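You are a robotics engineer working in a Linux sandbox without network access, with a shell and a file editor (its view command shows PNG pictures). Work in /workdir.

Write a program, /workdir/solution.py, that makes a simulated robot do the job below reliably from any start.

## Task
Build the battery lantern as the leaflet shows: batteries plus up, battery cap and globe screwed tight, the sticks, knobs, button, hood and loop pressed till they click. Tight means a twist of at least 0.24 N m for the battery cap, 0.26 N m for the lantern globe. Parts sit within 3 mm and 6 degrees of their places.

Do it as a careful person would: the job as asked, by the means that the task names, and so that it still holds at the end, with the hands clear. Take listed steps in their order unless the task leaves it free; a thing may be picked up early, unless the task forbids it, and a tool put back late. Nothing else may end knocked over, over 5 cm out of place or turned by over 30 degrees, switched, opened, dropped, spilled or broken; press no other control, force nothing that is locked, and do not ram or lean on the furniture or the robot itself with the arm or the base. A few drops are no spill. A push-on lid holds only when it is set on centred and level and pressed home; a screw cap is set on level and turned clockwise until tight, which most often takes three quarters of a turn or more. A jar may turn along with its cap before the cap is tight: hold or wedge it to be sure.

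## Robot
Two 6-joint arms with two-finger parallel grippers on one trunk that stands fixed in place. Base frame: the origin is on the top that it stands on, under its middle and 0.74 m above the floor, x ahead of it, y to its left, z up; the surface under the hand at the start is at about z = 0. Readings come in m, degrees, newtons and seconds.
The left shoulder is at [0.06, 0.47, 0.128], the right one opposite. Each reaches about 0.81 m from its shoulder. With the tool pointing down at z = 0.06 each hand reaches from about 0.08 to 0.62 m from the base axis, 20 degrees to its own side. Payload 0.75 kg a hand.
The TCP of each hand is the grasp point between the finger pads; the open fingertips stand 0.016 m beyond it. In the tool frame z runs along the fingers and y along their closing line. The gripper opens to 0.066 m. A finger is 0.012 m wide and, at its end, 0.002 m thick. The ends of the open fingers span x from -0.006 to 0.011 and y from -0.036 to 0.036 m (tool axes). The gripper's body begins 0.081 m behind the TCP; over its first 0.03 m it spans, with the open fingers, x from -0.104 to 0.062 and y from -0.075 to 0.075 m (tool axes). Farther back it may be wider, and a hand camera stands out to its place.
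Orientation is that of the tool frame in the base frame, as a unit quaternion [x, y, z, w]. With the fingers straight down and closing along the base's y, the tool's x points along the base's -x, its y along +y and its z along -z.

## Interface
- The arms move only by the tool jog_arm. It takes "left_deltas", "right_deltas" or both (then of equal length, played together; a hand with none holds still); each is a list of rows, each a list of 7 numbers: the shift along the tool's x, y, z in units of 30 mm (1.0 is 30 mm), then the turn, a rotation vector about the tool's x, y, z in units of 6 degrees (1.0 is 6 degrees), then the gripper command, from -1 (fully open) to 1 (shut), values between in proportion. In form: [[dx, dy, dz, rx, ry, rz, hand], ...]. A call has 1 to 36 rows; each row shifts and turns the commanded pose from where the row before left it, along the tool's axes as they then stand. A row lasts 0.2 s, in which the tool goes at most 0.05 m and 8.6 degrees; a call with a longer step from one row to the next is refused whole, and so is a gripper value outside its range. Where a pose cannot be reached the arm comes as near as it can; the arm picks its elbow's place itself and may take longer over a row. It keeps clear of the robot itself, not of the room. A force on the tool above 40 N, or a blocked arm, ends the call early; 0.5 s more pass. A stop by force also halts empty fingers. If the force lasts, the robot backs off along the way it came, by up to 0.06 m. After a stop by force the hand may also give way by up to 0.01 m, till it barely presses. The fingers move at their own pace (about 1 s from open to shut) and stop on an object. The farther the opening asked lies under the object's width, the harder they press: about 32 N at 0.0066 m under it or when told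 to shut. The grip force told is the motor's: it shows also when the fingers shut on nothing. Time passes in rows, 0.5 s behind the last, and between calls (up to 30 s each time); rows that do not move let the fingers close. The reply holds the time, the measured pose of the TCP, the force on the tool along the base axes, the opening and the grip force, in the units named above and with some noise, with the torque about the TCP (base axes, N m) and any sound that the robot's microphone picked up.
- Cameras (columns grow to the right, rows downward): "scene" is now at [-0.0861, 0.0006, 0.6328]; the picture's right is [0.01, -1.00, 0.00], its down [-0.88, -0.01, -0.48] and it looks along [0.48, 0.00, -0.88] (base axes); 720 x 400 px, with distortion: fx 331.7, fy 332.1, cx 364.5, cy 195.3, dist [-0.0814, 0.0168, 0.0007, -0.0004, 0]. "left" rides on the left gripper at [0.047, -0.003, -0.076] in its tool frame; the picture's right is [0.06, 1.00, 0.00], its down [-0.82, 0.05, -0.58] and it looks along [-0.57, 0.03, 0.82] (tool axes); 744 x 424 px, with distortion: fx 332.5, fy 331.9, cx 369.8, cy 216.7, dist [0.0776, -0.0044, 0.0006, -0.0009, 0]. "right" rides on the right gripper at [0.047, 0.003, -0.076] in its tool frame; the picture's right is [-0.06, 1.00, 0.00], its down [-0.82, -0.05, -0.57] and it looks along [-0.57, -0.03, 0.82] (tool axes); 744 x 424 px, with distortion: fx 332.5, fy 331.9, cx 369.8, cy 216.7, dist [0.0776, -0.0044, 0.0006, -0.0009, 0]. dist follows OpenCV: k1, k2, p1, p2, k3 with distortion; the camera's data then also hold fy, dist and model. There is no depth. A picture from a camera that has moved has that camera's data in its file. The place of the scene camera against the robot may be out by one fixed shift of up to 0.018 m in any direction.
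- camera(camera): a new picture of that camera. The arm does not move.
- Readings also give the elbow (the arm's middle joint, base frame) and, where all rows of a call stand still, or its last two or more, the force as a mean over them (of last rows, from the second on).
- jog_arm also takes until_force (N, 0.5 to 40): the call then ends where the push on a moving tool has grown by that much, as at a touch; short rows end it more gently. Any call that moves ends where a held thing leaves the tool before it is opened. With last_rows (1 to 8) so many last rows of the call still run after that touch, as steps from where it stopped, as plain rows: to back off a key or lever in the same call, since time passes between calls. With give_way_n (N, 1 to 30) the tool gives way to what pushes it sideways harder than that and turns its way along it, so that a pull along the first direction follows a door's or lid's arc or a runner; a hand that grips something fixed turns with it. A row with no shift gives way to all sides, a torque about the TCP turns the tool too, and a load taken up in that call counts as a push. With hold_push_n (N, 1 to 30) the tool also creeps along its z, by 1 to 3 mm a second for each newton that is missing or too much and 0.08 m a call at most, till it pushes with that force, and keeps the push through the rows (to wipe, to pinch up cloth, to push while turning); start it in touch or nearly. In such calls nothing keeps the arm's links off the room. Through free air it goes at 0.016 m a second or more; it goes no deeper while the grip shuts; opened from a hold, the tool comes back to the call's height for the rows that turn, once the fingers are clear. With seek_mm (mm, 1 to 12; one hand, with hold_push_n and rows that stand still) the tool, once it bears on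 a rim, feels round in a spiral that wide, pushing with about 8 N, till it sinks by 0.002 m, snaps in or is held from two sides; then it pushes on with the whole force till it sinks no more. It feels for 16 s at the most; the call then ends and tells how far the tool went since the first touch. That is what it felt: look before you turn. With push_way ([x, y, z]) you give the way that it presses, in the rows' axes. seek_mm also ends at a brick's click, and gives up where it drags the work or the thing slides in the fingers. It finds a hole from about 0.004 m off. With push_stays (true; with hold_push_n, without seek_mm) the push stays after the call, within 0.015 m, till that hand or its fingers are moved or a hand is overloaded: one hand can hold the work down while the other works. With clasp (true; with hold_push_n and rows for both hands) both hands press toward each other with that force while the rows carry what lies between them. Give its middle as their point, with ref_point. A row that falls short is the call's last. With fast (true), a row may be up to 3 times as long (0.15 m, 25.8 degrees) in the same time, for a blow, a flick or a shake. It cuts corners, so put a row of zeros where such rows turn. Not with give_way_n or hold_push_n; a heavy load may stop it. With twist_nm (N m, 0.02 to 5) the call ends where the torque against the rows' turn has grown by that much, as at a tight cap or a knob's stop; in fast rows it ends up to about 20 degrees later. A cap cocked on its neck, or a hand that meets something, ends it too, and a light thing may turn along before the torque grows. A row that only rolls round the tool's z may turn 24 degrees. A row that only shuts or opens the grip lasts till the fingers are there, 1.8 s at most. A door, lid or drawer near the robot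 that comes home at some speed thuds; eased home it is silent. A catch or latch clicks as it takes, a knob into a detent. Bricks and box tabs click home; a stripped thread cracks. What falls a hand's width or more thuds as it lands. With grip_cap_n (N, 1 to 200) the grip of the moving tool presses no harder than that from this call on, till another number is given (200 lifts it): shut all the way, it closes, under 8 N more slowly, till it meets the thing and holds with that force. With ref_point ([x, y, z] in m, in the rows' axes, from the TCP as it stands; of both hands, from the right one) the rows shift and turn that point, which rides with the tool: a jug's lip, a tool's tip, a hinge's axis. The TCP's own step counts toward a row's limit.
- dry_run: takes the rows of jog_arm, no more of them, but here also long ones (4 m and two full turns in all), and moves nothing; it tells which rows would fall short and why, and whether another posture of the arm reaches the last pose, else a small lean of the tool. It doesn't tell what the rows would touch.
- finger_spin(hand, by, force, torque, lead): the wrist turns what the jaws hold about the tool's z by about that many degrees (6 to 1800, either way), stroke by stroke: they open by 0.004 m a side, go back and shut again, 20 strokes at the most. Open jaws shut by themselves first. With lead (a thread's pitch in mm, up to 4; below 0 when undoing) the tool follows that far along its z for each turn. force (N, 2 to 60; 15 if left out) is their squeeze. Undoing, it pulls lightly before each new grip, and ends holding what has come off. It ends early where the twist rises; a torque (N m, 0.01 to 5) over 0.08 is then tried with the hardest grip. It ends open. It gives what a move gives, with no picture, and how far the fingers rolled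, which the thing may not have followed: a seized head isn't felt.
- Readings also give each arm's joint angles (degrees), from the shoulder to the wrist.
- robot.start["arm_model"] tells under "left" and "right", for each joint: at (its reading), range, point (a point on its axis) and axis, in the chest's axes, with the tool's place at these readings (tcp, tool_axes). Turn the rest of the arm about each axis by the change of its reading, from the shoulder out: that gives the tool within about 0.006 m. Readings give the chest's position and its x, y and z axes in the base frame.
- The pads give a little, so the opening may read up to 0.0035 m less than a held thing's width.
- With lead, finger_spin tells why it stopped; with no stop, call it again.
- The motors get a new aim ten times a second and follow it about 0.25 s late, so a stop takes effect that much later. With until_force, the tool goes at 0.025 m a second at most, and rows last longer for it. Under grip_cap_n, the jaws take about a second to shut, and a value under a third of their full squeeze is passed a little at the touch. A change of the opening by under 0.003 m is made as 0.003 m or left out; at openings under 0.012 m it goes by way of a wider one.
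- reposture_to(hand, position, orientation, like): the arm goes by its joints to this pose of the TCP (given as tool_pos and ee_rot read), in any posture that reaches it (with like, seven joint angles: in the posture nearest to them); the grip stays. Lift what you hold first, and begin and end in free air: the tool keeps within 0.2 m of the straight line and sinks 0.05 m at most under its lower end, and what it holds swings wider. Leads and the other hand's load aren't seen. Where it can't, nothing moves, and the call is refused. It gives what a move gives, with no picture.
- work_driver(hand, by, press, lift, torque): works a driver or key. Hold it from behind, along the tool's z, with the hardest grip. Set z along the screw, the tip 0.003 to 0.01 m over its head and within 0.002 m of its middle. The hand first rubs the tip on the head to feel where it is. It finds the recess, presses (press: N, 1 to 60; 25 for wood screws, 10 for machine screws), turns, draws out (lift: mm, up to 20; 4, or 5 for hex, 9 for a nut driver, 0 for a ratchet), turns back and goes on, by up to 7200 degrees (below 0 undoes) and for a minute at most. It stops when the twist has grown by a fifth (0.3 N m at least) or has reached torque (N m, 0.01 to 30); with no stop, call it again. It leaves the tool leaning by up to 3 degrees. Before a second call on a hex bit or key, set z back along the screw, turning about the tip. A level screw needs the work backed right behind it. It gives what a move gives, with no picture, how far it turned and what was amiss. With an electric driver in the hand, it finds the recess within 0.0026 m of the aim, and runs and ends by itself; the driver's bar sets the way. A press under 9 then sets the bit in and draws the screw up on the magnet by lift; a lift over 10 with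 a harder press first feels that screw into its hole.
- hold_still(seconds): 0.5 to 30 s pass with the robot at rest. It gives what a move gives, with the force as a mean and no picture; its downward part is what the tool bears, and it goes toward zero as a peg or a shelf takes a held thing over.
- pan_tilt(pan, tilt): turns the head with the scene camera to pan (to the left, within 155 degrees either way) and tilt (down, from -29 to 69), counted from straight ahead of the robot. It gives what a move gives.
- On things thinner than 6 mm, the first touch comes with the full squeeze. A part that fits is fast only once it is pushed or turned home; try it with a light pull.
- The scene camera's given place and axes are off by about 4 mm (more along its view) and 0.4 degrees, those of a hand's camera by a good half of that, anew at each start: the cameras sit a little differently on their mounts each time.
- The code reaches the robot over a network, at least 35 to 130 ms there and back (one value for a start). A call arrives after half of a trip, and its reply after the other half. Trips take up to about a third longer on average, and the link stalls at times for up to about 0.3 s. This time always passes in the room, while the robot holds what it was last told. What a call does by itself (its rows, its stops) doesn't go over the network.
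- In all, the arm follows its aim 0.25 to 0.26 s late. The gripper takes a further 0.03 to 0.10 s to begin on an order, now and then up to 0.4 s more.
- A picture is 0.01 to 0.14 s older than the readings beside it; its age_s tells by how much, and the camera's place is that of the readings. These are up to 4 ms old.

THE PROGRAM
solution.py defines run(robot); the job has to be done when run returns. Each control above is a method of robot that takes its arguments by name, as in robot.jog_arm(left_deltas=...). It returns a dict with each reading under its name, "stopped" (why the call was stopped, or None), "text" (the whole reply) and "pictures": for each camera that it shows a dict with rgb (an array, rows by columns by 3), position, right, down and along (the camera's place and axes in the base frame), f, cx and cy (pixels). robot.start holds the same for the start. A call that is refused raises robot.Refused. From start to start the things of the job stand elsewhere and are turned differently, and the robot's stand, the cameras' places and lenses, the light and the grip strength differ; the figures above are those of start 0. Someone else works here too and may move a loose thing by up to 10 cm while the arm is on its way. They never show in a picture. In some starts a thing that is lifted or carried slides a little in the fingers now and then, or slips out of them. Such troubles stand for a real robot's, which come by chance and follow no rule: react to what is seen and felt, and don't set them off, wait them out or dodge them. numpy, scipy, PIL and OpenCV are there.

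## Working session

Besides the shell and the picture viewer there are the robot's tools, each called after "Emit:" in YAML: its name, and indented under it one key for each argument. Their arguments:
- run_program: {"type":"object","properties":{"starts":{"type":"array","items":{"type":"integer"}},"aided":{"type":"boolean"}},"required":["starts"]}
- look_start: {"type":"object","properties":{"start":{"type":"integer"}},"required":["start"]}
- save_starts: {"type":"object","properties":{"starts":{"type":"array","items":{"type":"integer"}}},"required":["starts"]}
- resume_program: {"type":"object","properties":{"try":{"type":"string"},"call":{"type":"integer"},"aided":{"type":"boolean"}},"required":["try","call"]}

Start 0 reads:
t: 0.0
left_tool_pos: [0.3537, 0.2221, 0.2202]
left_ee_rot: [0.003, 1.0, 0.006, -0.008]
left_force: [0.2, 0.8, 0.4]
left_torque: [0.04, -0.02, 0.01]
left_width: 0.066
left_finger_force: 0.2
left_joint angles: [40.1, 5.5, 0.0, 84.6, 0.1, 91.0, 39.8]
left_elbow: [0.1281, 0.413, 0.421]
right_tool_pos: [0.3364, -0.1022, 0.2183]
right_ee_rot: [-0.004, 1.0, -0.01, -0.007]
right_force: [0.5, 0.2, 0.6]
right_torque: [0.0, 0.01, 0.03]
right_width: 0.066
right_finger_force: 0.1
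right_joint angles: [53.1, 21.8, 0.0, 61.7, 0.1, 97.8, 52.6]
right_elbow: [0.16, -0.337, 0.3839]
chest position: [-0.0, 0.0002, 0.1279]
chest axes: [[1.0, -0.0002, 0.0], [0.0002, 1.0, 0.0], [0.0, 0.0, 1.0]]
head pan, tilt: [0.4, 61.6]
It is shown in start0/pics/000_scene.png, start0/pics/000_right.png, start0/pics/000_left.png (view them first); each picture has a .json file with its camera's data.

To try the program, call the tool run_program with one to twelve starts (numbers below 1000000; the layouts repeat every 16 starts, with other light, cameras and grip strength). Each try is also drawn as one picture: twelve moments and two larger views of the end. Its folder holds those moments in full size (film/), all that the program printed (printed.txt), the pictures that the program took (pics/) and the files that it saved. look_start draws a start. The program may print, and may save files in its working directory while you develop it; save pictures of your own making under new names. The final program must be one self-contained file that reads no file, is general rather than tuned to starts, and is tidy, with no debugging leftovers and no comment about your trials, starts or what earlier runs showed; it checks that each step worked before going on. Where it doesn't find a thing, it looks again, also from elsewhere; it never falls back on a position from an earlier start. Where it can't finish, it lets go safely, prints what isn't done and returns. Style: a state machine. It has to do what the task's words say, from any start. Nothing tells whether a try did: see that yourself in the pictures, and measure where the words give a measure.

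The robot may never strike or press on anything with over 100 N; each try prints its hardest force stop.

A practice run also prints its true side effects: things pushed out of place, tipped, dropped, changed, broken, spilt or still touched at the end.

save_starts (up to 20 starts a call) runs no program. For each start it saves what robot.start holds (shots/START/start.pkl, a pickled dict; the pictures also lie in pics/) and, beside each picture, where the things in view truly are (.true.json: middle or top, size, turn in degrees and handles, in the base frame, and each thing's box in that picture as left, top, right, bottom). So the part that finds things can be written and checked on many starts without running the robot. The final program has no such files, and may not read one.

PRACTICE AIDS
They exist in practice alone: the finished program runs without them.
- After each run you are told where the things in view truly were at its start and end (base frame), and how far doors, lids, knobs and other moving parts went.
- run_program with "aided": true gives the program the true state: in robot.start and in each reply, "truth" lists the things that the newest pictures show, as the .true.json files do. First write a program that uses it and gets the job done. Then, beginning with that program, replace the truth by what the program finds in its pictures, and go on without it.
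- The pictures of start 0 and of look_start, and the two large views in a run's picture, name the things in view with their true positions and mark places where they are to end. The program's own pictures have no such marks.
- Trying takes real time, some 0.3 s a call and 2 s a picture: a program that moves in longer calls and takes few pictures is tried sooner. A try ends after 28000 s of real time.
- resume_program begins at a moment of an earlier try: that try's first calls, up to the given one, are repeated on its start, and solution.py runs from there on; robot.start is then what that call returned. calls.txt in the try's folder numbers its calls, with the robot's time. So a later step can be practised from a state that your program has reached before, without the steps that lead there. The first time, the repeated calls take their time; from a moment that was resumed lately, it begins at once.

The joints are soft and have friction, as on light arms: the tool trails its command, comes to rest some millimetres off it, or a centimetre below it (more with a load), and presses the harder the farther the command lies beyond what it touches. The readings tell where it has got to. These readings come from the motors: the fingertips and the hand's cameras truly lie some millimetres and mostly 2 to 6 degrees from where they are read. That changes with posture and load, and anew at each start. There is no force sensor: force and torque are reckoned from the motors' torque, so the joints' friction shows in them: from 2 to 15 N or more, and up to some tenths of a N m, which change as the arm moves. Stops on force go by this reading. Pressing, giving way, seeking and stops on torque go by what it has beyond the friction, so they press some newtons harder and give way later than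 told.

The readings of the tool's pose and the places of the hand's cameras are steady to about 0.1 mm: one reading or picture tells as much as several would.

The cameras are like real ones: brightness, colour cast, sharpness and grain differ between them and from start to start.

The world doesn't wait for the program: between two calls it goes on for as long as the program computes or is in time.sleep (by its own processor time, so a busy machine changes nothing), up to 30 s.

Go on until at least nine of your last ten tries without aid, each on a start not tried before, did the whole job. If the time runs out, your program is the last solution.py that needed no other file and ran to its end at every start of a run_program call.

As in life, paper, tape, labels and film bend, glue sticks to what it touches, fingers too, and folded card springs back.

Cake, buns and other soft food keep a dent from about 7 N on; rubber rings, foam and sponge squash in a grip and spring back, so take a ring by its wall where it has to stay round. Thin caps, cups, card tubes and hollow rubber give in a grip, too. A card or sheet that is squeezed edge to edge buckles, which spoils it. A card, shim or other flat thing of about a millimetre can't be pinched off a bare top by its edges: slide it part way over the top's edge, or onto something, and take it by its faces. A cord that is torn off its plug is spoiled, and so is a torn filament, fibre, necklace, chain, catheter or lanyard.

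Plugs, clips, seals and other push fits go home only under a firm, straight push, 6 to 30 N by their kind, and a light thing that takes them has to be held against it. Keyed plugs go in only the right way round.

```bash
cd /workdir; ls -laR . | head -60; nproc; free -g; python3 -c "import cv2, scipy, numpy; print(cv2.__version__, scipy.__version__, numpy.__version__)"; python3 --version
```

```text
.:
total 16
drwxr-xr-x  4 agent agent 4096 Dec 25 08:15 .
drwxr-xr-x 22 root  root  4096 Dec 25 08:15 ..
drwxr-xr-x  2 agent agent 4096 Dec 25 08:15 pics
drwxr-xr-x  3 agent agent 4096 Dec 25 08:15 start0

./pics:
total 8
drwxr-xr-x 2 agent agent 4096 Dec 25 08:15 .
drwxr-xr-x 4 agent agent 4096 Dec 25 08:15 ..

./start0:
total 12
drwxr-xr-x 3 agent agent 4096 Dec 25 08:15 .
drwxr-xr-x 4 agent agent 4096 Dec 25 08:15 ..
drwxr-xr-x 2 agent agent 4096 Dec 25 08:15 pics

./start0/pics:
total 1344
drwxr-xr-x 2 agent agent   4096 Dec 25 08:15 .
drwxr-xr-x 3 agent agent   4096 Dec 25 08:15 ..
-rw-r--r-- 1 agent agent    276 Jan  1  1970 000_left.json
-rw-r--r-- 1 agent agent 466825 Jan  1  1970 000_left.png
-rw-r--r-- 1 agent agent    279 Jan  1  1970 000_right.json
-rw-r--r-- 1 agent agent 384487 Jan  1  1970 000_right.png
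-rw-r--r-- 1 agent agent    274 Jan  1  1970 000_scene.json
-rw-r--r-- 1 agent agent 502630 Jan  1  1970 000_scene.png
2
               total        used        free      shared  buff/cache   available
Mem:               3           0           3           0           0           3
Swap:              0           0           0
4.12.0 1.16.1 2.3.5
Python 3.13.15
```

View /workdir/start0/pics/000_scene.png

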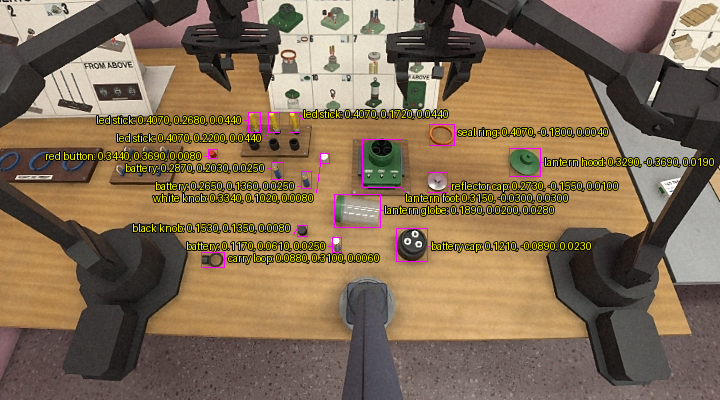

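View /workdir/start0/pics/000_right.png

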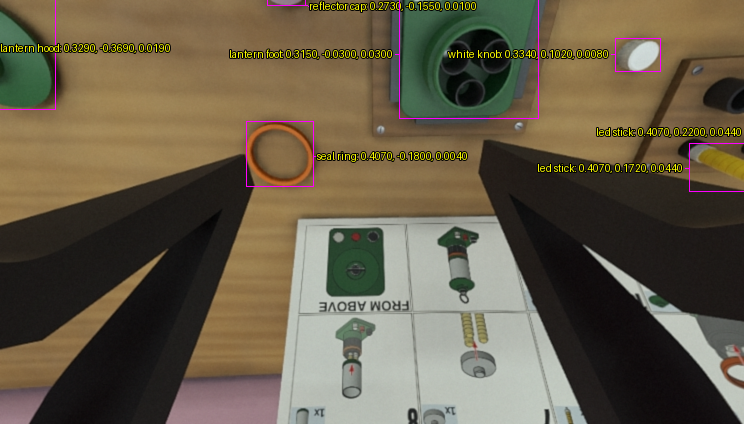

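View /workdir/start0/pics/000_left.png

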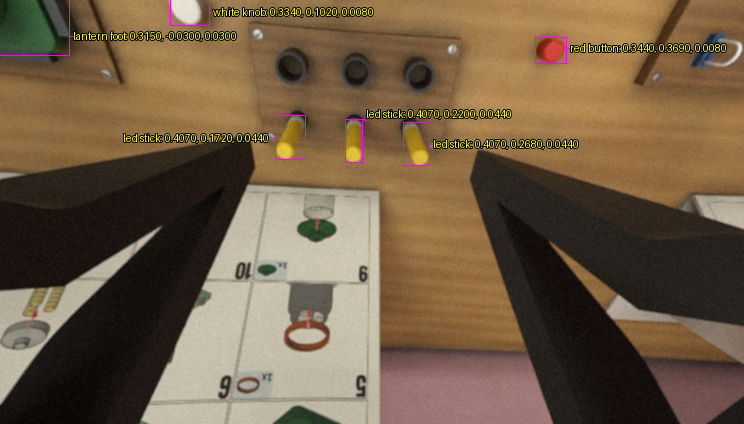

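Emit:
save_starts:
  starts: [0,1,2,3,4,5,6,7,8,9,10,11,12,13,14,15]

```text
shots/0: start.pkl, pics/000_scene.true.json, pics/000_right.true.json, pics/000_left.true.json
shots/1: start.pkl, pics/000_scene.true.json, pics/000_right.true.json, pics/000_left.true.json
shots/2: start.pkl, pics/000_scene.true.json, pics/000_right.true.json, pics/000_left.true.json
shots/3: start.pkl, pics/000_scene.true.json, pics/000_right.true.json, pics/000_left.true.json
shots/4: start.pkl, pics/000_scene.true.json, pics/000_right.true.json, pics/000_left.true.json
shots/5: start.pkl, pics/000_scene.true.json, pics/000_right.true.json, pics/000_left.true.json
shots/6: start.pkl, pics/000_scene.true.json, pics/000_right.true.json, pics/000_left.true.json
shots/7: start.pkl, pics/000_scene.true.json, pics/000_right.true.json, pics/000_left.true.json
shots/8: start.pkl, pics/000_scene.true.json, pics/000_right.true.json, pics/000_left.true.json
shots/9: start.pkl, pics/000_scene.true.json, pics/000_right.true.json, pics/000_left.true.json
shots/10: start.pkl, pics/000_scene.true.json, pics/000_right.true.json, pics/000_left.true.json
shots/11: start.pkl, pics/000_scene.true.json, pics/000_right.true.json, pics/000_left.true.json
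shots/12: start.pkl, pics/000_scene.true.json, pics/000_right.true.json, pics/000_left.true.json
shots/13: start.pkl, pics/000_scene.true.json, pics/000_right.true.json, pics/000_left.true.json
shots/14: start.pkl, pics/000_scene.true.json, pics/000_right.true.json, pics/000_left.true.json
shots/15: start.pkl, pics/000_scene.true.json, pics/000_right.true.json, pics/000_left.true.json
```

```bash
cd /workdir; cat start0/pics/*.json; ls -R shots | head -30
```

```text
{"position": [0.3074, 0.219, 0.2961], "right": [-0.0533, 0.9985, 0.0149], "down": [0.8256, 0.0357, 0.5631], "along": [0.5617, 0.0423, -0.8263], "f": 332.5, "cx": 369.8, "cy": 216.7, "fy": 331.9, "dist": [0.0776, -0.0044, 0.0006, -0.0009, 0], "model": "radial", "age_s": 0.049}{"position": [0.2908, -0.0985, 0.2954], "right": [0.053, 0.9985, -0.0177], "down": [0.8251, -0.0338, 0.5639], "along": [0.5624, -0.0445, -0.8256], "f": 332.5, "cx": 369.8, "cy": 216.7, "fy": 331.9, "dist": [0.0776, -0.0044, 0.0006, -0.0009, 0], "model": "radial", "age_s": 0.043}{"position": [-0.0861, 0.0006, 0.6328], "right": [0.007, -1.0, 0.0], "down": [-0.8797, -0.0062, -0.4755], "along": [0.4754, 0.0033, -0.8797], "f": 331.7, "cx": 364.5, "cy": 195.3, "fy": 332.1, "dist": [-0.0814, 0.0168, 0.0007, -0.0004, 0], "model": "radial", "age_s": 0.027}shots:
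0
1
10
11
12
13
14
15
2
3
4
5
6
7
8
9

shots/0:
pics
start.pkl

shots/0/pics:
000_left.json
000_left.png
000_left.true.json
000_right.json
000_right.png
000_right.true.json
000_scene.json
```

```bash
cd /workdir; cat shots/0/pics/000_scene.true.json; echo; python3 -c "
import pickle
s=pickle.load(open('shots/0/start.pkl','rb'))
for k,v in s.items():
    if k=='pictures':
        for c,p in v.items():
            print(c,{a:(b if a!='rgb' else b.shape) for a,b in p.items()})
    else: print(k,':',v)
"
```

```text
{"time_s": 0.0, "things": [{"name": "battery", "centre": [0.265, 0.136, 0.025], "size": [0.014, 0.014, 0.05], "yaw": -92.0, "tilt": 0, "foot_top_z": [0.0, 0.05], "box": [301, 171, 311, 188]}, {"name": "battery", "centre": [0.117, 0.061, 0.025], "size": [0.014, 0.014, 0.05], "yaw": 13.0, "tilt": 0, "foot_top_z": [0.0, 0.05], "box": [332, 237, 341, 252]}, {"name": "battery", "centre": [0.287, 0.203, 0.025], "size": [0.014, 0.014, 0.05], "yaw": -106.0, "tilt": 0, "foot_top_z": [0.0, 0.05], "box": [271, 162, 283, 179]}, {"name": "seal ring", "centre": [0.407, -0.18, 0.004], "size": [0.058, 0.057, 0.008], "yaw": -34.0, "tilt": 0, "foot_top_z": [0.0, 0.008], "box": [429, 124, 454, 145]}, {"name": "reflector cap", "centre": [0.273, -0.155, 0.01], "size": [0.044, 0.044, 0.02], "yaw": -167.0, "tilt": 0, "foot_top_z": [0.0, 0.02], "box": [427, 172, 447, 192]}, {"name": "battery cap", "centre": [0.121, -0.089, 0.023], "size": [0.058, 0.058, 0.045], "yaw": -106.0, "tilt": 0, "foot_top_z": [0.0, 0.045], "box": [396, 228, 427, 261]}, {"name": "led stick", "centre": [0.407, 0.268, 0.044], "size": [0.013, 0.013, 0.066], "yaw": -90.0, "tilt": 0, "foot_top_z": [0.011, 0.077], "box": [248, 112, 260, 132]}, {"name": "led stick", "centre": [0.407, 0.22, 0.044], "size": [0.013, 0.013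, 0.066], "yaw": -90.0, "tilt": 0, "foot_top_z": [0.011, 0.077], "box": [268, 112, 279, 132]}, {"name": "led stick", "centre": [0.407, 0.172, 0.044], "size": [0.013, 0.013, 0.066], "yaw": -90.0, "tilt": 0, "foot_top_z": [0.011, 0.077], "box": [289, 112, 299, 132]}, {"name": "lantern globe", "centre": [0.189, 0.02, 0.028], "size": [0.057, 0.056, 0.088], "yaw": -8.0, "tilt": 90, "foot_top_z": [-0.001, 0.056], "box": [334, 194, 380, 227]}, {"name": "lantern hood", "centre": [0.329, -0.369, 0.019], "size": [0.072, 0.072, 0.037], "yaw": 7.0, "tilt": 0, "foot_top_z": [0.0, 0.037], "box": [509, 148, 540, 176]}, {"name": "carry loop", "centre": [0.088, 0.31, 0.006], "size": [0.031, 0.018, 0.041], "yaw": 2.0, "tilt": 103, "foot_top_z": [-0.009, 0.022], "box": [201, 252, 224, 267]}, {"name": "black knob", "centre": [0.153, 0.135, 0.008], "size": [0.019, 0.019, 0.015], "yaw": 168.0, "tilt": 0, "foot_top_z": [0.0, 0.015], "box": [297, 225, 307, 236]}, {"name": "red button", "centre": [0.344, 0.369, 0.008], "size": [0.015, 0.015, 0.015], "yaw": -72.0, "tilt": 0, "foot_top_z": [0.0, 0.015], "box": [208, 149, 217, 158]}, {"name": "white knob", "centre": [0.334, 0.102, 0.008], "size": [0.019, 0.019, 0.015], "yaw": 27.0, "tilt": 0, "foot_top_z": [0.0, 0.015], "box": [320, 153, 329, 163]}, {"name": "lantern foot", "centre": [0.315, -0.03, 0.03], "size": [0.088, 0.112, 0.048], "yaw": -90.0, "tilt": 0, "foot_top_z": [0.006, 0.054], "box": [362, 139, 401, 187]}]}
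stopped : None
text : t: 0.0
left_tool_pos: [0.3537, 0.2221, 0.2202]
left_ee_rot: [0.003, 1.0, 0.006, -0.008]
left_force: [0.2, 0.8, 0.4]
left_torque: [0.04, -0.02, 0.01]
left_width: 0.066
left_finger_force: 0.2
left_joint angles: [40.1, 5.5, 0.0, 84.6, 0.1, 91.0, 39.8]
left_elbow: [0.1281, 0.413, 0.421]
right_tool_pos: [0.3364, -0.1022, 0.2183]
right_ee_rot: [-0.004, 1.0, -0.01, -0.007]
right_force: [0.5, 0.2, 0.6]
right_torque: [0.0, 0.01, 0.03]
right_width: 0.066
right_finger_force: 0.1
right_joint angles: [53.1, 21.8, 0.0, 61.7, 0.1, 97.8, 52.6]
right_elbow: [0.16, -0.337, 0.3839]
chest position: [-0.0, 0.0002, 0.1279]
chest axes: [[1.0, -0.0002, 0.0], [0.0002, 1.0, 0.0], [0.0, 0.0, 1.0]]
head pan, tilt: [0.4, 61.6]
t : 0.0
left_tool_pos : [0.3537, 0.2221, 0.2202]
left_ee_rot : [0.003, 1.0, 0.006, -0.008]
left_force : [0.2, 0.8, 0.4]
left_torque : [0.04, -0.02, 0.01]
left_width : 0.066
left_finger_force : 0.2
left_joint angles : [40.1, 5.5, 0.0, 84.6, 0.1, 91.0, 39.8]
left_elbow : [0.1281, 0.413, 0.421]
right_tool_pos : [0.3364, -0.1022, 0.2183]
right_ee_rot : [-0.004, 1.0, -0.01, -0.007]
right_force : [0.5, 0.2, 0.6]
right_torque : [0.0, 0.01, 0.03]
right_width : 0.066
right_finger_force : 0.1
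right_joint angles : [53.1, 21.8, 0.0, 61.7, 0.1, 97.8, 52.6]
right_elbow : [0.16, -0.337, 0.3839]
chest position : [-0.0, 0.0002, 0.1279]
chest axes : [[1.0, -0.0002, 0.0], [0.0002, 1.0, 0.0], [0.0, 0.0, 1.0]]
head pan, tilt : [0.4, 61.6]
scene {'position': array([-8.610e-02,  6.000e-04,  6.328e-01]), 'right': array([ 0.007, -1.   ,  0.   ]), 'down': array([-0.8797, -0.0062, -0.4755]), 'along': array([ 0.4754,  0.0033, -0.8797]), 'f': 331.7, 'cx': 364.5, 'cy': 195.3, 'fy': 332.1, 'dist': array([-0.0814,  0.0168,  0.0007, -0.0004,  0.    ]), 'model': 'radial', 'age_s': 0.027, 'rgb': (400, 720, 3)}
right {'position': array([ 0.2908, -0.0985,  0.2954]), 'right': array([ 0.053 ,  0.9985, -0.0177]), 'down': array([ 0.8251, -0.0338,  0.5639]), 'along': array([ 0.5624, -0.0445, -0.8256]), 'f': 332.5, 'cx': 369.8, 'cy': 216.7, 'fy': 331.9, 'dist': array([ 0.0776, -0.0044,  0.0006, -0.0009,  0.    ]), 'model': 'radial', 'age_s': 0.043, 'rgb': (424, 744, 3)}
left {'position': array([0.3074, 0.219 , 0.2961]), 'right': array([-0.0533,  0.9985,  0.0149]), 'down': array([0.8256, 0.0357, 0.5631]), 'along': array([ 0.5617,  0.0423, -0.8263]), 'f': 332.5, 'cx': 369.8, 'cy': 216.7, 'fy': 331.9, 'dist': array([ 0.0776, -0.0044,  0.0006, -0.0009,  0.    ]), 'model': 'radial', 'age_s': 0.049, 'rgb': (424, 744, 3)}
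arm_model : {'left': {'at': [40.14, 5.54, 0.0, 84.64, 0.05, 91.01, 39.81], 'range': [[-175.0, 175.0], [-104.0, 70.0], [0.0, 0.0], [2.0, 178.0], [-175.0, 175.0], [-105.0, 126.0], [-175.0, 175.0]], 'point': [[0.06, 0.47, -0.048], [0.06, 0.47, 0.0], [0.06, 0.47, 0.0], [0.1275, 0.4131, 0.2929], [0.2804, 0.2842, 0.2923], [0.3568, 0.2197, 0.2919], [0.3551, 0.2211, 0.1872]], 'axis': [[0.0, 0.0, -1.0], [0.6446, 0.7645, 0.0], [0.0, 0.0, 0.0], [0.6446, 0.7645, 0.0], [-0.7645, 0.6446, 0.0031], [0.6446, 0.7645, -0.001], [0.0165, -0.0126, 0.9998]], 'slides': [False, False, False, False, False, False, False], 'tcp': [0.3536, 0.2223, 0.0922], 'tool_axes': [[-0.9999, 0.0048, 0.0157], [0.005, 0.9999, 0.0125], [-0.0157, 0.0126, -0.9998]]}, 'right': {'at': [53.06, 21.84, 0.0, 61.73, 0.06, 97.8, 52.57], 'range': [[-175.0, 175.0], [-104.0, 70.0], [0.0, 0.0], [2.0, 178.0], [-175.0, 175.0], [-105.0, 126.0], [-175.0, 175.0]], 'point': [[0.06, -0.47, -0.048], [0.06, -0.47, 0.0], [0.06, -0.47, 0.0], [0.1603, -0.3366, 0.2564], [0.2797, -0.1778, 0.2787], [0.3394, -0.0983, 0.2899], [0.3378, -0.1003, 0.1852]], 'axis': [[0.0, 0.0, 1.0], [-0.7993, 0.601, 0.0], [0.0, 0.0, 0.0], [-0.7993, 0.601, 0.0], [0.5972, 0.7943, 0.112], [-0.7994, 0.6009, 0.001], [-0.0152, -0.0185, -0.9997]], 'slides': [False, False, False, False, False, False, False], 'tcp': [0.3365, -0.102, 0.0903], 'tool_axes': [[-0.9999, -0.0078, 0.0145], [-0.0081, 0.9998, -0.0184], [-0.0144, -0.0185, -0.9997]]}}
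```

Emit:
look_start:
  start: 1

```text
t: 0.0
left_tool_pos: [0.3088, 0.2826, 0.2951]
left_ee_rot: [0.002, 1.0, 0.006, -0.007]
left_force: [0.0, -1.2, 0.7]
left_torque: [-0.03, 0.0, 0.01]
left_width: 0.066
left_finger_force: 0.0
left_joint angles: [37.0, -7.2, 0.0, 85.4, 0.0, 102.9, 36.8]
left_elbow: [0.0768, 0.4571, 0.433]
right_tool_pos: [0.2815, -0.0616, 0.2692]
right_ee_rot: [-0.003, 1.0, -0.01, -0.005]
right_force: [0.8, -0.3, 0.2]
right_torque: [0.02, 0.05, -0.01]
right_width: 0.066
right_finger_force: 0.1
right_joint angles: [61.5, 26.2, 0.0, 44.8, 0.0, 110.4, 61.2]
right_elbow: [0.148, -0.3071, 0.3709]
chest position: [0.0001, -0.0002, 0.1281]
chest axes: [[1.0, -0.0002, 0.0], [0.0002, 1.0, 0.0], [0.0, 0.0, 1.0]]
head pan, tilt: [-5.7, 64.5]
pictures: runs/002_start1/pics/000_scene.png, runs/002_start1/pics/000_right.png, runs/002_start1/pics/000_left.png
```

```bash
cd /workdir; mkdir -p tmp; cat > tools.py <<'E'
import cv2, numpy as np, sys
def montage(files,out,cols=2,scale=1):
    ims=[cv2.imread(f) if isinstance(f,str) else f for f in files]
    h=max(i.shape[0] for i in ims); w=max(i.shape[1] for i in ims)
    rows=(len(ims)+cols-1)//cols
    M=np.zeros((rows*h,cols*w,3),np.uint8)
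    for k,i in enumerate(ims):
        M[(k//cols)*h:(k//cols)*h+i.shape[0],(k%cols)*w:(k%cols)*w+i.shape[1]]=i
    if scale!=1: M=cv2.resize(M,None,fx=scale,fy=scale,interpolation=cv2.INTER_CUBIC)
    cv2.imwrite(out,M)
E
python3 -c "
from tools import *
montage([f'shots/{i}/pics/000_scene.png' for i in range(8)],'tmp/a.png')
montage([f'shots/{i}/pics/000_scene.png' for i in range(8,16)],'tmp/b.png')
"
```

```text
(no output)
```

View /workdir/tmp/a.png

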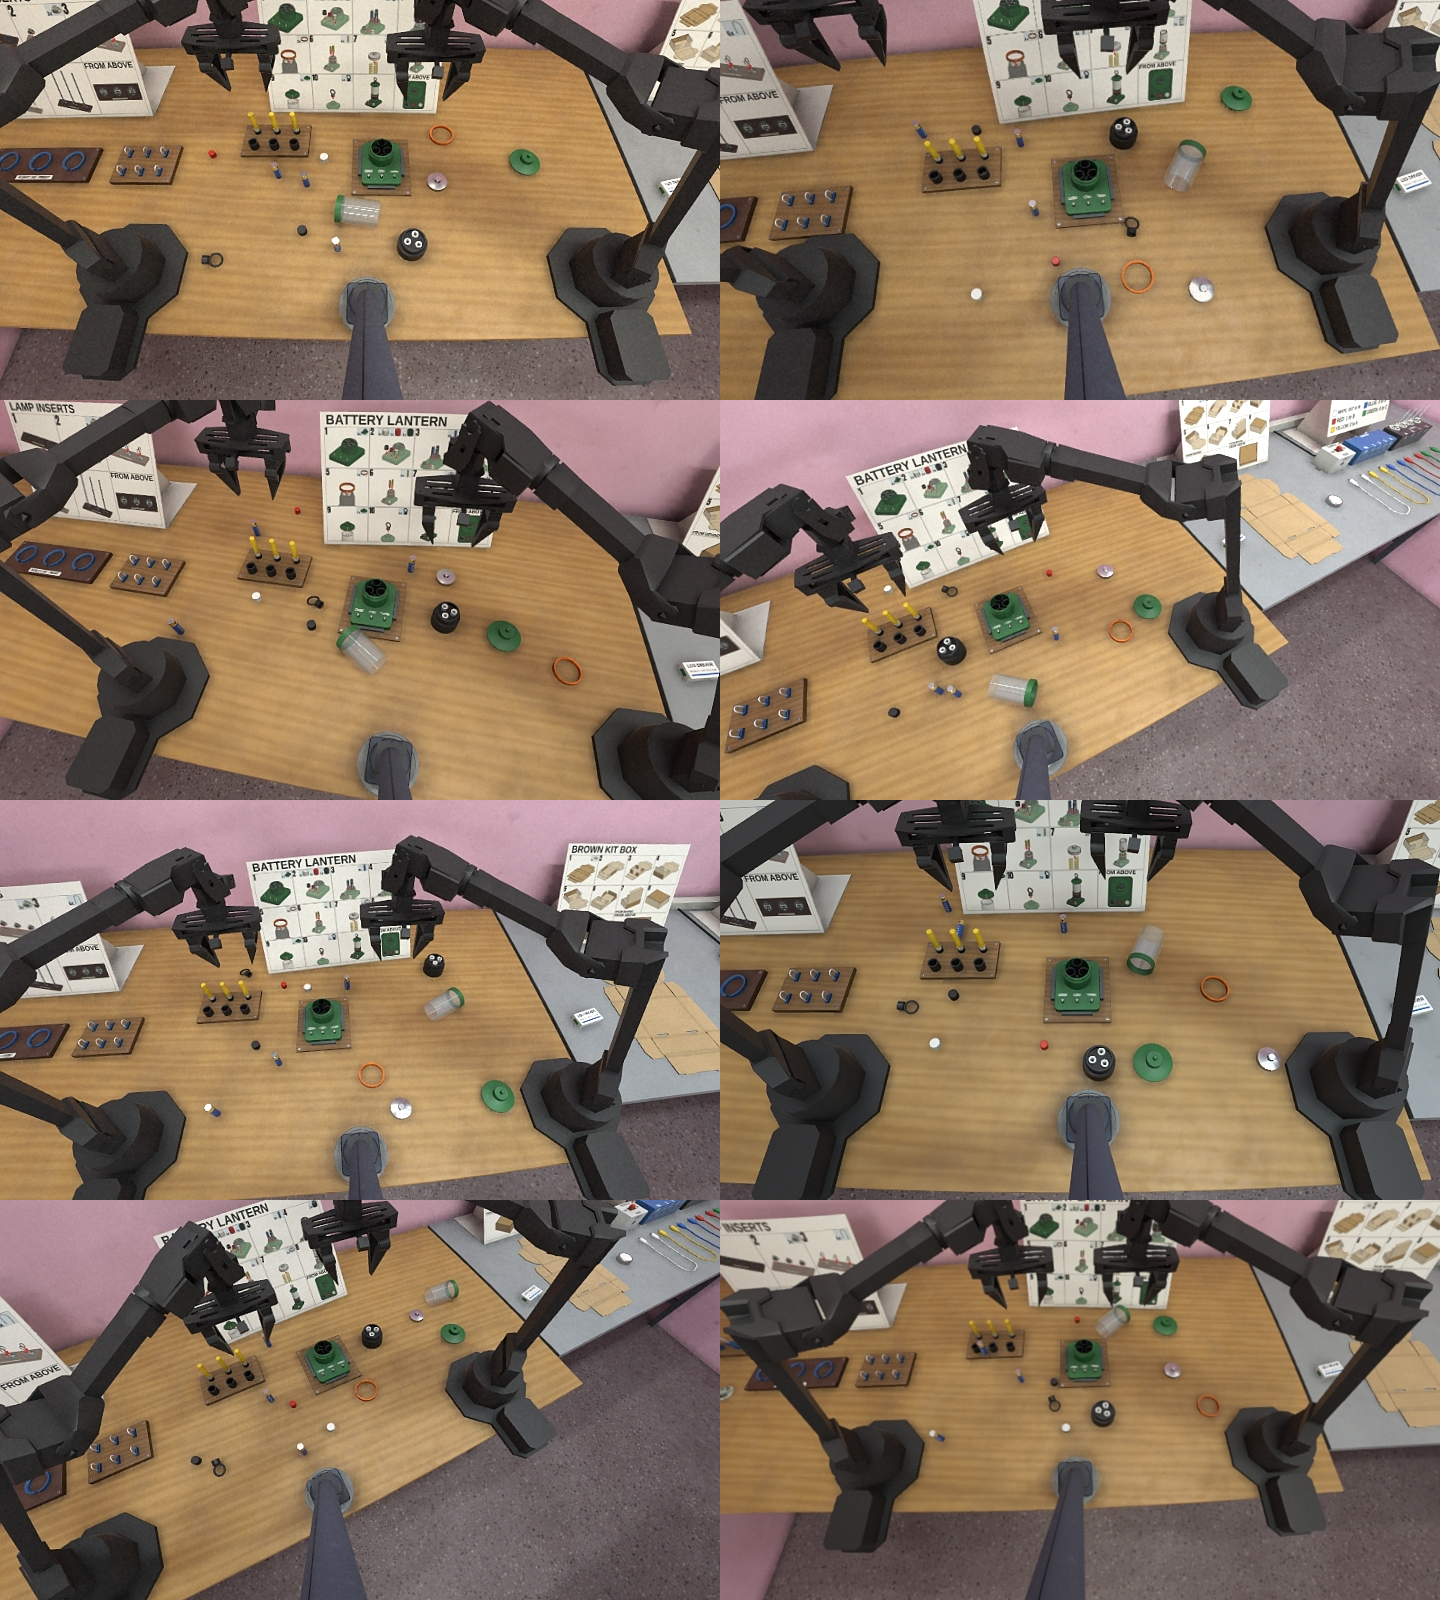

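View /workdir/tmp/b.png

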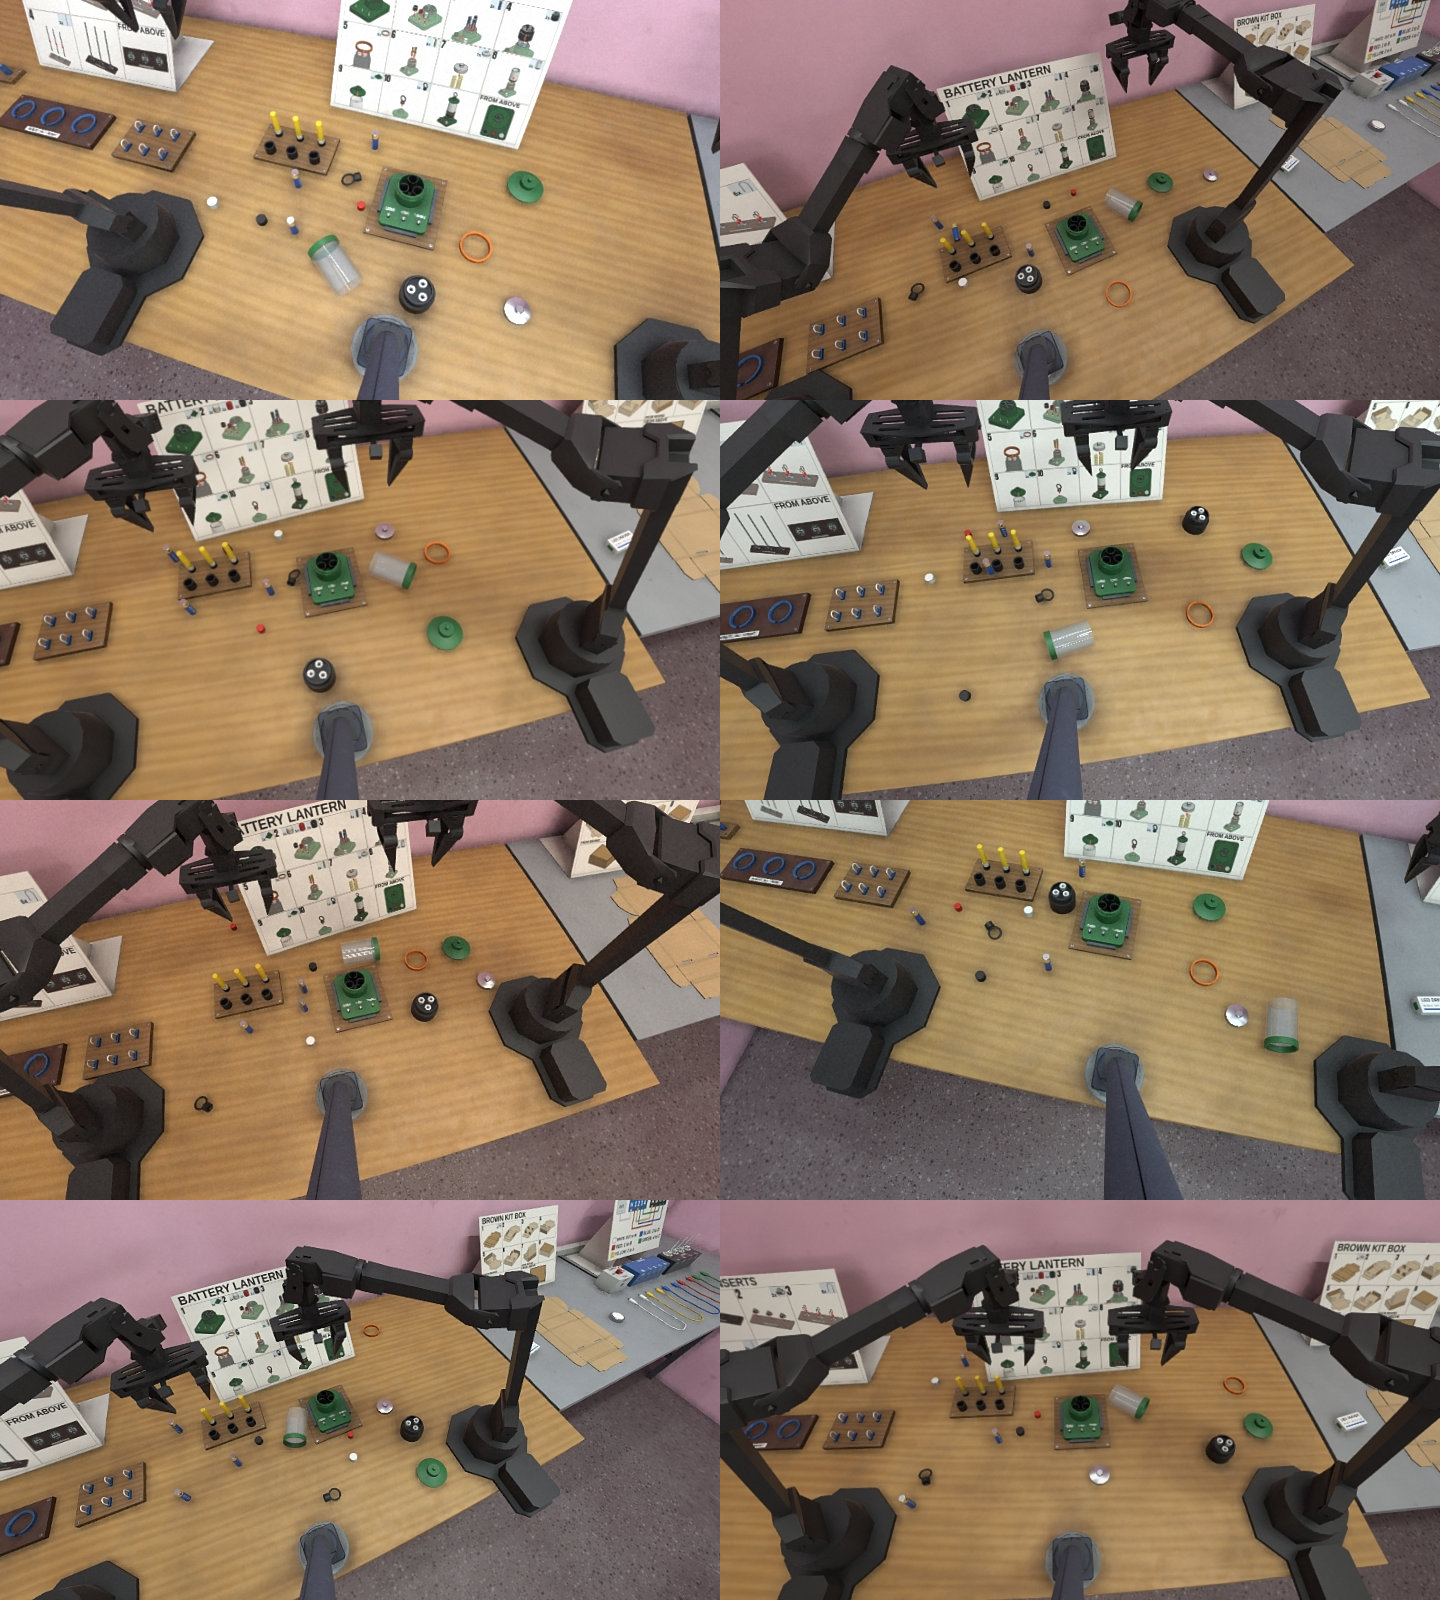

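```bash
cd /workdir; python3 -c "
import json,pickle,collections
D=collections.defaultdict(list)
for i in range(16):
    t=json.load(open(f'shots/{i}/pics/000_scene.true.json'))
    s=pickle.load(open(f'shots/{i}/start.pkl','rb'))
    print(i,len(t['things']),s['left_tool_pos'],s['right_tool_pos'],s['head pan, tilt'],s['pictures']['scene']['position'],s['pictures']['scene']['f'],s['pictures']['left']['f'],s['pictures']['left']['rgb'].shape, s['pictures']['scene']['rgb'].shape)
    for th in t['things']:
        D[th['name']].append((i,th['centre'],th['yaw'],th['tilt']))
for k,v in D.items():
    if k in('battery','led stick'):
        print(k)
        for i in range(16): print('  ',i,[a[1][:2] for a in v if a[0]==i])
    else:
        print(k,'; '.join(f'{a[0]}:{a[1][0]},{a[1][1]},{a[1][2]} y{a[2]:.0f} t{a[3]}' for a in v))
"
```

```text
0 16 [0.3537, 0.2221, 0.2202] [0.3364, -0.1022, 0.2183] [0.4, 61.6] [-8.610e-02  6.000e-04  6.328e-01] 331.7 332.5 (424, 744, 3) (400, 720, 3)
1 16 [0.3088, 0.2826, 0.2951] [0.2815, -0.0616, 0.2692] [-5.7, 64.5] [-0.0907 -0.0068  0.6292] 350.7 332.5 (424, 744, 3) (400, 720, 3)
2 16 [0.3813, 0.3028, 0.2448] [0.3472, -0.0583, 0.2178] [9.4, 56.3] [-0.0796  0.0133  0.64  ] 337.4 332.5 (424, 744, 3) (400, 720, 3)
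3 16 [0.3196, 0.1512, 0.2194] [0.3361, -0.1009, 0.2187] [-26.0, 56.8] [-0.0875 -0.0354  0.6392] 292.5 332.5 (424, 744, 3) (400, 720, 3)
4 16 [0.3494, 0.2289, 0.2202] [0.338, -0.0969, 0.2189] [-4.9, 53.2] [-0.0748 -0.0073  0.6445] 295.3 332.5 (424, 744, 3) (400, 720, 3)
5 16 [0.3103, 0.1697, 0.2537] [0.3457, -0.066, 0.2421] [-0.1, 61.8] [-8.630e-02 -2.000e-04  6.325e-01] 359.4 332.5 (424, 744, 3) (400, 720, 3)
6 16 [0.2872, 0.0182, 0.2178] [0.2889, -0.2048, 0.293] [-27.2, 62.4] [-0.0953 -0.0332  0.6317] 279.1 332.5 (424, 744, 3) (400, 720, 3)
7 16 [0.3384, 0.0997, 0.2186] [0.3301, -0.1219, 0.2189] [-2.1, 65.3] [-0.0917 -0.0025  0.6282] 272.0 332.5 (424, 744, 3) (400, 720, 3)
8 16 [0.2944, 0.4282, 0.3055] [0.3948, -0.4699, 0.2021] [15.5, 60.9] [-0.0877  0.02    0.6337] 372.3 332.5 (424, 744, 3) (400, 720, 3)
9 16 [0.3505, 0.0336, 0.2176] [0.4082, -0.4197, 0.2629] [-25.3, 54.9] [-0.0847 -0.0355  0.642 ] 285.6 332.5 (424, 744, 3) (400, 720, 3)
10 16 [0.3585, 0.2138, 0.2199] [0.332, -0.1175, 0.2588] [-11.9, 61.1] [-0.087  -0.0154  0.6334] 340.0 332.5 (424, 744, 3) (400, 720, 3)
11 16 [0.324, 0.1424, 0.2722] [0.3276, -0.1309, 0.266] [-8.0, 64.1] [-0.0904 -0.0098  0.6298] 324.2 332.5 (424, 744, 3) (400, 720, 3)
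12 16 [0.3383, 0.0977, 0.2188] [0.2912, -0.2025, 0.3065] [-13.8, 64.2] [-0.092  -0.0167  0.6295] 300.4 332.5 (424, 744, 3) (400, 720, 3)
13 16 [0.3671, 0.4224, 0.2904] [0.3944, -0.469, 0.2021] [11.4, 67.9] [-0.097   0.0127  0.6252] 344.9 332.5 (424, 744, 3) (400, 720, 3)
14 16 [0.3219, 0.1469, 0.2197] [0.328, -0.1286, 0.2195] [-25.1, 53.9] [-0.0835 -0.0359  0.6434] 277.6 332.5 (424, 744, 3) (400, 720, 3)
15 16 [0.3334, 0.1152, 0.2186] [0.3165, -0.1542, 0.2197] [-3.1, 53.8] [-0.0755 -0.0045  0.6436] 303.4 332.5 (424, 744, 3) (400, 720, 3)
battery
   0 [[0.265, 0.136], [0.117, 0.061], [0.287, 0.203]]
   1 [[0.38, 0.312], [0.175, 0.073], [0.336, 0.098]]
   2 [[0.431, -0.002], [0.185, 0.472], [0.486, 0.402]]
   3 [[0.211, -0.121], [0.203, 0.161], [0.18, 0.126]]
   4 [[0.425, 0.004], [0.214, 0.175], [0.107, 0.301]]
   5 [[0.415, 0.051], [0.48, 0.325], [0.416, 0.285]]
   6 [[0.114, 0.017], [0.278, 0.043], [0.45, -0.005]]
   7 [[0.266, 0.138], [0.352, 0.244], [0.111, 0.326]]
   8 [[0.254, 0.237], [0.159, 0.209], [0.385, 0.115]]
   9 [[0.362, 0.103], [0.226, -0.056], [0.398, 0.138]]
   10 [[0.305, 0.268], [0.452, 0.312], [0.314, 0.099]]
   11 [[0.31, 0.007], [0.41, 0.105], [0.303, 0.136]]
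   12 [[0.213, 0.044], [0.261, 0.037], [0.191, 0.173]]
   13 [[0.24, 0.466], [0.436, 0.149], [0.188, 0.165]]
   14 [[0.428, 0.26], [0.267, 0.127], [0.231, 0.256]]
   15 [[0.518, 0.289], [0.27, 0.167], [0.124, 0.339]]
seal ring 0:0.407,-0.18,0.004 y-34 t0; 1:0.033,-0.105,0.004 y62 t0; 2:0.226,-0.34,0.004 y-12 t0; 3:0.157,-0.268,0.004 y179 t0; 4:0.167,-0.038,0.004 y-1 t0; 5:0.262,-0.261,0.004 y144 t0; 6:0.192,-0.185,0.004 y-62 t0; 7:0.172,-0.343,0.004 y39 t0; 8:0.215,-0.119,0.004 y-20 t0; 9:0.052,-0.201,0.004 y-58 t0; 10:0.333,-0.279,0.004 y21 t0; 11:0.141,-0.3,0.004 y12 t0; 12:0.276,-0.248,0.004 y-148 t0; 13:0.241,-0.145,0.004 y85 t0; 14:0.569,-0.382,0.004 y169 t0; 15:0.404,-0.456,0.004 y-130 t0
reflector cap 0:0.273,-0.155,0.01 y-167 t0; 1:-0.001,-0.215,0.01 y-52 t0; 2:0.421,-0.085,0.01 y141 t0; 3:0.333,-0.32,0.01 y-92 t0; 4:0.087,-0.092,0.01 y-16 t0; 5:0.111,-0.337,0.01 y63 t0; 6:0.351,-0.436,0.01 y-102 t0; 7:0.279,-0.266,0.01 y47 t0; 8:0.118,-0.202,0.01 y97 t0; 9:0.236,-0.617,0.01 y-26 t0; 10:0.418,-0.177,0.01 y34 t0; 11:0.399,-0.079,0.01 y-110 t0; 12:0.178,-0.394,0.01 y99 t0; 13:0.161,-0.215,0.01 y90 t0; 14:0.267,-0.275,0.01 y89 t0; 15:0.172,-0.064,0.01 y-16 t0
battery cap 0:0.121,-0.089,0.023 y-106 t0; 1:0.331,-0.12,0.023 y-119 t0; 2:0.304,-0.086,0.023 y-176 t0; 3:0.279,0.113,0.023 y-100 t0; 4:0.471,-0.248,0.023 y72 t0; 5:0.104,-0.02,0.023 y133 t0; 6:0.331,-0.273,0.023 y177 t0; 7:0.157,-0.07,0.023 y-116 t0; 8:0.099,-0.032,0.023 y11 t0; 9:0.164,-0.029,0.023 y-11 t0; 10:0.11,0.024,0.023 y130 t0; 11:0.375,-0.357,0.023 y-12 t0; 12:0.144,-0.222,0.023 y-158 t0; 13:0.349,0.174,0.023 y151 t0; 14:0.169,-0.303,0.023 y-155 t0; 15:0.21,-0.347,0.023 y-165 t0
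led stick
   0 [[0.407, 0.268], [0.407, 0.22], [0.407, 0.172]]
   1 [[0.307, 0.268], [0.307, 0.22], [0.307, 0.172]]
   2 [[0.407, 0.368], [0.407, 0.32], [0.407, 0.272]]
   3 [[0.407, 0.268], [0.407, 0.22], [0.407, 0.172]]
   4 [[0.407, 0.368], [0.407, 0.32], [0.407, 0.272]]
   5 [[0.357, 0.318], [0.357, 0.27], [0.357, 0.222]]
   6 [[0.407, 0.168], [0.407, 0.12], [0.407, 0.072]]
   7 [[0.407, 0.268], [0.407, 0.22], [0.407, 0.172]]
   8 [[0.357, 0.318], [0.357, 0.27], [0.357, 0.222]]
   9 [[0.307, 0.118], [0.307, 0.07], [0.307, 0.022]]
   10 [[0.407, 0.268], [0.407, 0.22], [0.407, 0.172]]
   11 [[0.357, 0.168], [0.357, 0.12], [0.357, 0.072]]
   12 [[0.307, 0.218], [0.307, 0.17], [0.307, 0.122]]
   13 [[0.407, 0.368], [0.407, 0.32], [0.407, 0.272]]
   14 [[0.407, 0.168], [0.407, 0.12], [0.407, 0.072]]
   15 [[0.407, 0.268], [0.407, 0.22], [0.407, 0.172]]
lantern globe 0:0.189,0.02,0.028 y-8 t90; 1:0.237,-0.23,0.028 y-124 t90; 2:0.197,0.077,0.028 y-36 t90; 3:0.129,0.01,0.028 y143 t90; 4:0.33,-0.24,0.028 y-153 t90; 5:0.342,-0.124,0.028 y67 t90; 6:0.383,-0.542,0.028 y177 t90; 7:0.433,-0.116,0.028 y-138 t90; 8:0.108,0.112,0.028 y-40 t90; 9:0.246,-0.318,0.028 y120 t90; 10:0.297,-0.163,0.028 y139 t90; 11:0.119,-0.018,0.028 y11 t90; 12:0.319,-0.114,0.028 y177 t90; 13:0.15,-0.293,0.028 y87 t90; 14:0.293,-0.032,0.028 y69 t90; 15:0.349,-0.151,0.028 y144 t90
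lantern hood 0:0.329,-0.369,0.019 y7 t0; 1:0.415,-0.4,0.019 y1 t0; 2:0.286,-0.212,0.019 y-141 t0; 3:0.186,-0.362,0.019 y-26 t0; 4:0.091,-0.31,0.019 y-141 t0; 5:0.107,-0.118,0.019 y93 t0; 6:0.245,-0.494,0.019 y-28 t0; 7:0.433,-0.273,0.019 y-95 t0; 8:0.368,-0.199,0.019 y52 t0; 9:0.277,-0.463,0.019 y-71 t0; 10:0.143,-0.231,0.019 y11 t0; 11:0.265,-0.479,0.019 y39 t0; 12:0.285,-0.359,0.019 y138 t0; 13:0.403,-0.145,0.019 y-113 t0; 14:0.05,-0.291,0.019 y91 t0; 15:0.273,-0.471,0.019 y61 t0
carry loop 0:0.088,0.31,0.006 y2 t103; 1:0.13,-0.109,0.007 y76 t103; 2:0.305,0.202,0.006 y148 t103; 3:0.457,0.081,0.006 y-43 t103; 4:0.503,0.296,0.006 y135 t103; 5:0.223,0.358,0.006 y-4 t103; 6:0.166,0.208,0.006 y-89 t103; 7:0.192,0.051,0.006 y-70 t103; 8:0.293,0.14,0.006 y-157 t103; 9:0.248,0.217,0.006 y58 t103; 10:0.341,0.047,0.008 y69 t96; 11:0.231,0.021,0.006 y22 t103; 12:0.053,0.285,0.006 y141 t103; 13:0.246,0.301,0.006 y-42 t103; 14:0.101,-0.056,0.006 y0 t103; 15:0.187,0.324,0.006 y112 t103
black knob 0:0.153,0.135,0.008 y168 t0; 1:0.379,0.194,0.008 y101 t0; 2:0.245,0.194,0.008 y170 t0; 3:0.198,0.262,0.008 y126 t0; 4:0.263,0.235,0.008 y108 t0; 5:0.249,0.27,0.008 y-12 t0; 6:0.206,0.253,0.008 y-74 t0; 7:0.255,0.051,0.008 y-100 t0; 8:0.161,0.275,0.008 y44 t0; 9:0.341,-0.139,0.008 y-55 t0; 10:0.45,0.19,0.008 y-66 t0; 11:0.041,0.192,0.008 y176 t0; 12:0.318,0.006,0.008 y83 t0; 13:0.139,0.293,0.008 y164 t0; 14:0.307,0.067,0.008 y46 t0; 15:0.29,0.117,0.008 y-96 t0
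red button 0:0.344,0.369,0.008 y-72 t0; 1:0.074,0.039,0.008 y-100 t0; 2:0.584,0.32,0.008 y-27 t0; 3:0.394,-0.179,0.008 y-95 t0; 4:0.444,0.18,0.008 y175 t0; 5:0.142,0.081,0.008 y125 t0; 6:0.239,-0.003,0.008 y-84 t0; 7:0.461,-0.015,0.008 y76 t0; 8:0.239,0.104,0.008 y64 t0; 9:0.348,-0.222,0.008 y163 t0; 10:0.232,0.126,0.008 y-123 t0; 11:0.422,0.192,0.008 y-72 t0; 12:0.497,0.194,0.008 y133 t0; 13:0.29,0.397,0.008 y8 t0; 14:0.225,-0.154,0.008 y-49 t0; 15:0.336,0.077,0.008 y-101 t0
white knob 0:0.334,0.102,0.008 y27 t0; 1:0.028,0.181,0.008 y66 t0; 2:0.295,0.334,0.008 y87 t0; 3:0.537,0.236,0.008 y-122 t0; 4:0.429,0.114,0.008 y143 t0; 5:0.144,0.287,0.008 y96 t0; 6:0.14,-0.063,0.008 y57 t0; 7:0.127,0.021,0.008 y-123 t0; 8:0.17,0.381,0.008 y47 t0; 9:0.222,0.112,0.008 y-180 t0; 10:0.463,0.068,0.008 y8 t0; 11:0.31,0.276,0.008 y-16 t0; 12:0.131,0.043,0.008 y137 t0; 13:0.309,0.24,0.008 y78 t0; 14:0.164,-0.136,0.008 y147 t0; 15:0.457,0.362,0.008 y-87 t0
lantern foot 0:0.315,-0.03,0.03 y-90 t0; 1:0.215,-0.03,0.03 y-90 t0; 2:0.315,0.07,0.03 y-90 t0; 3:0.315,-0.03,0.03 y-90 t0; 4:0.315,0.07,0.03 y-90 t0; 5:0.265,0.02,0.03 y-90 t0; 6:0.315,-0.13,0.03 y-90 t0; 7:0.315,-0.03,0.03 y-90 t0; 10:0.315,-0.03,0.03 y-90 t0; 11:0.265,-0.13,0.03 y-90 t0; 14:0.315,-0.13,0.03 y-90 t0; 15:0.315,-0.03,0.03 y-90 t0
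wire loop 8:0.291,0.531,0.024 y-90 t3
lantern leaflet 9:0.523,-0.19,0.133 y-92 t0; 12:0.504,-0.082,0.133 y-83 t0
led driver 13:0.265,-0.625,0.009 y-78 t0
```

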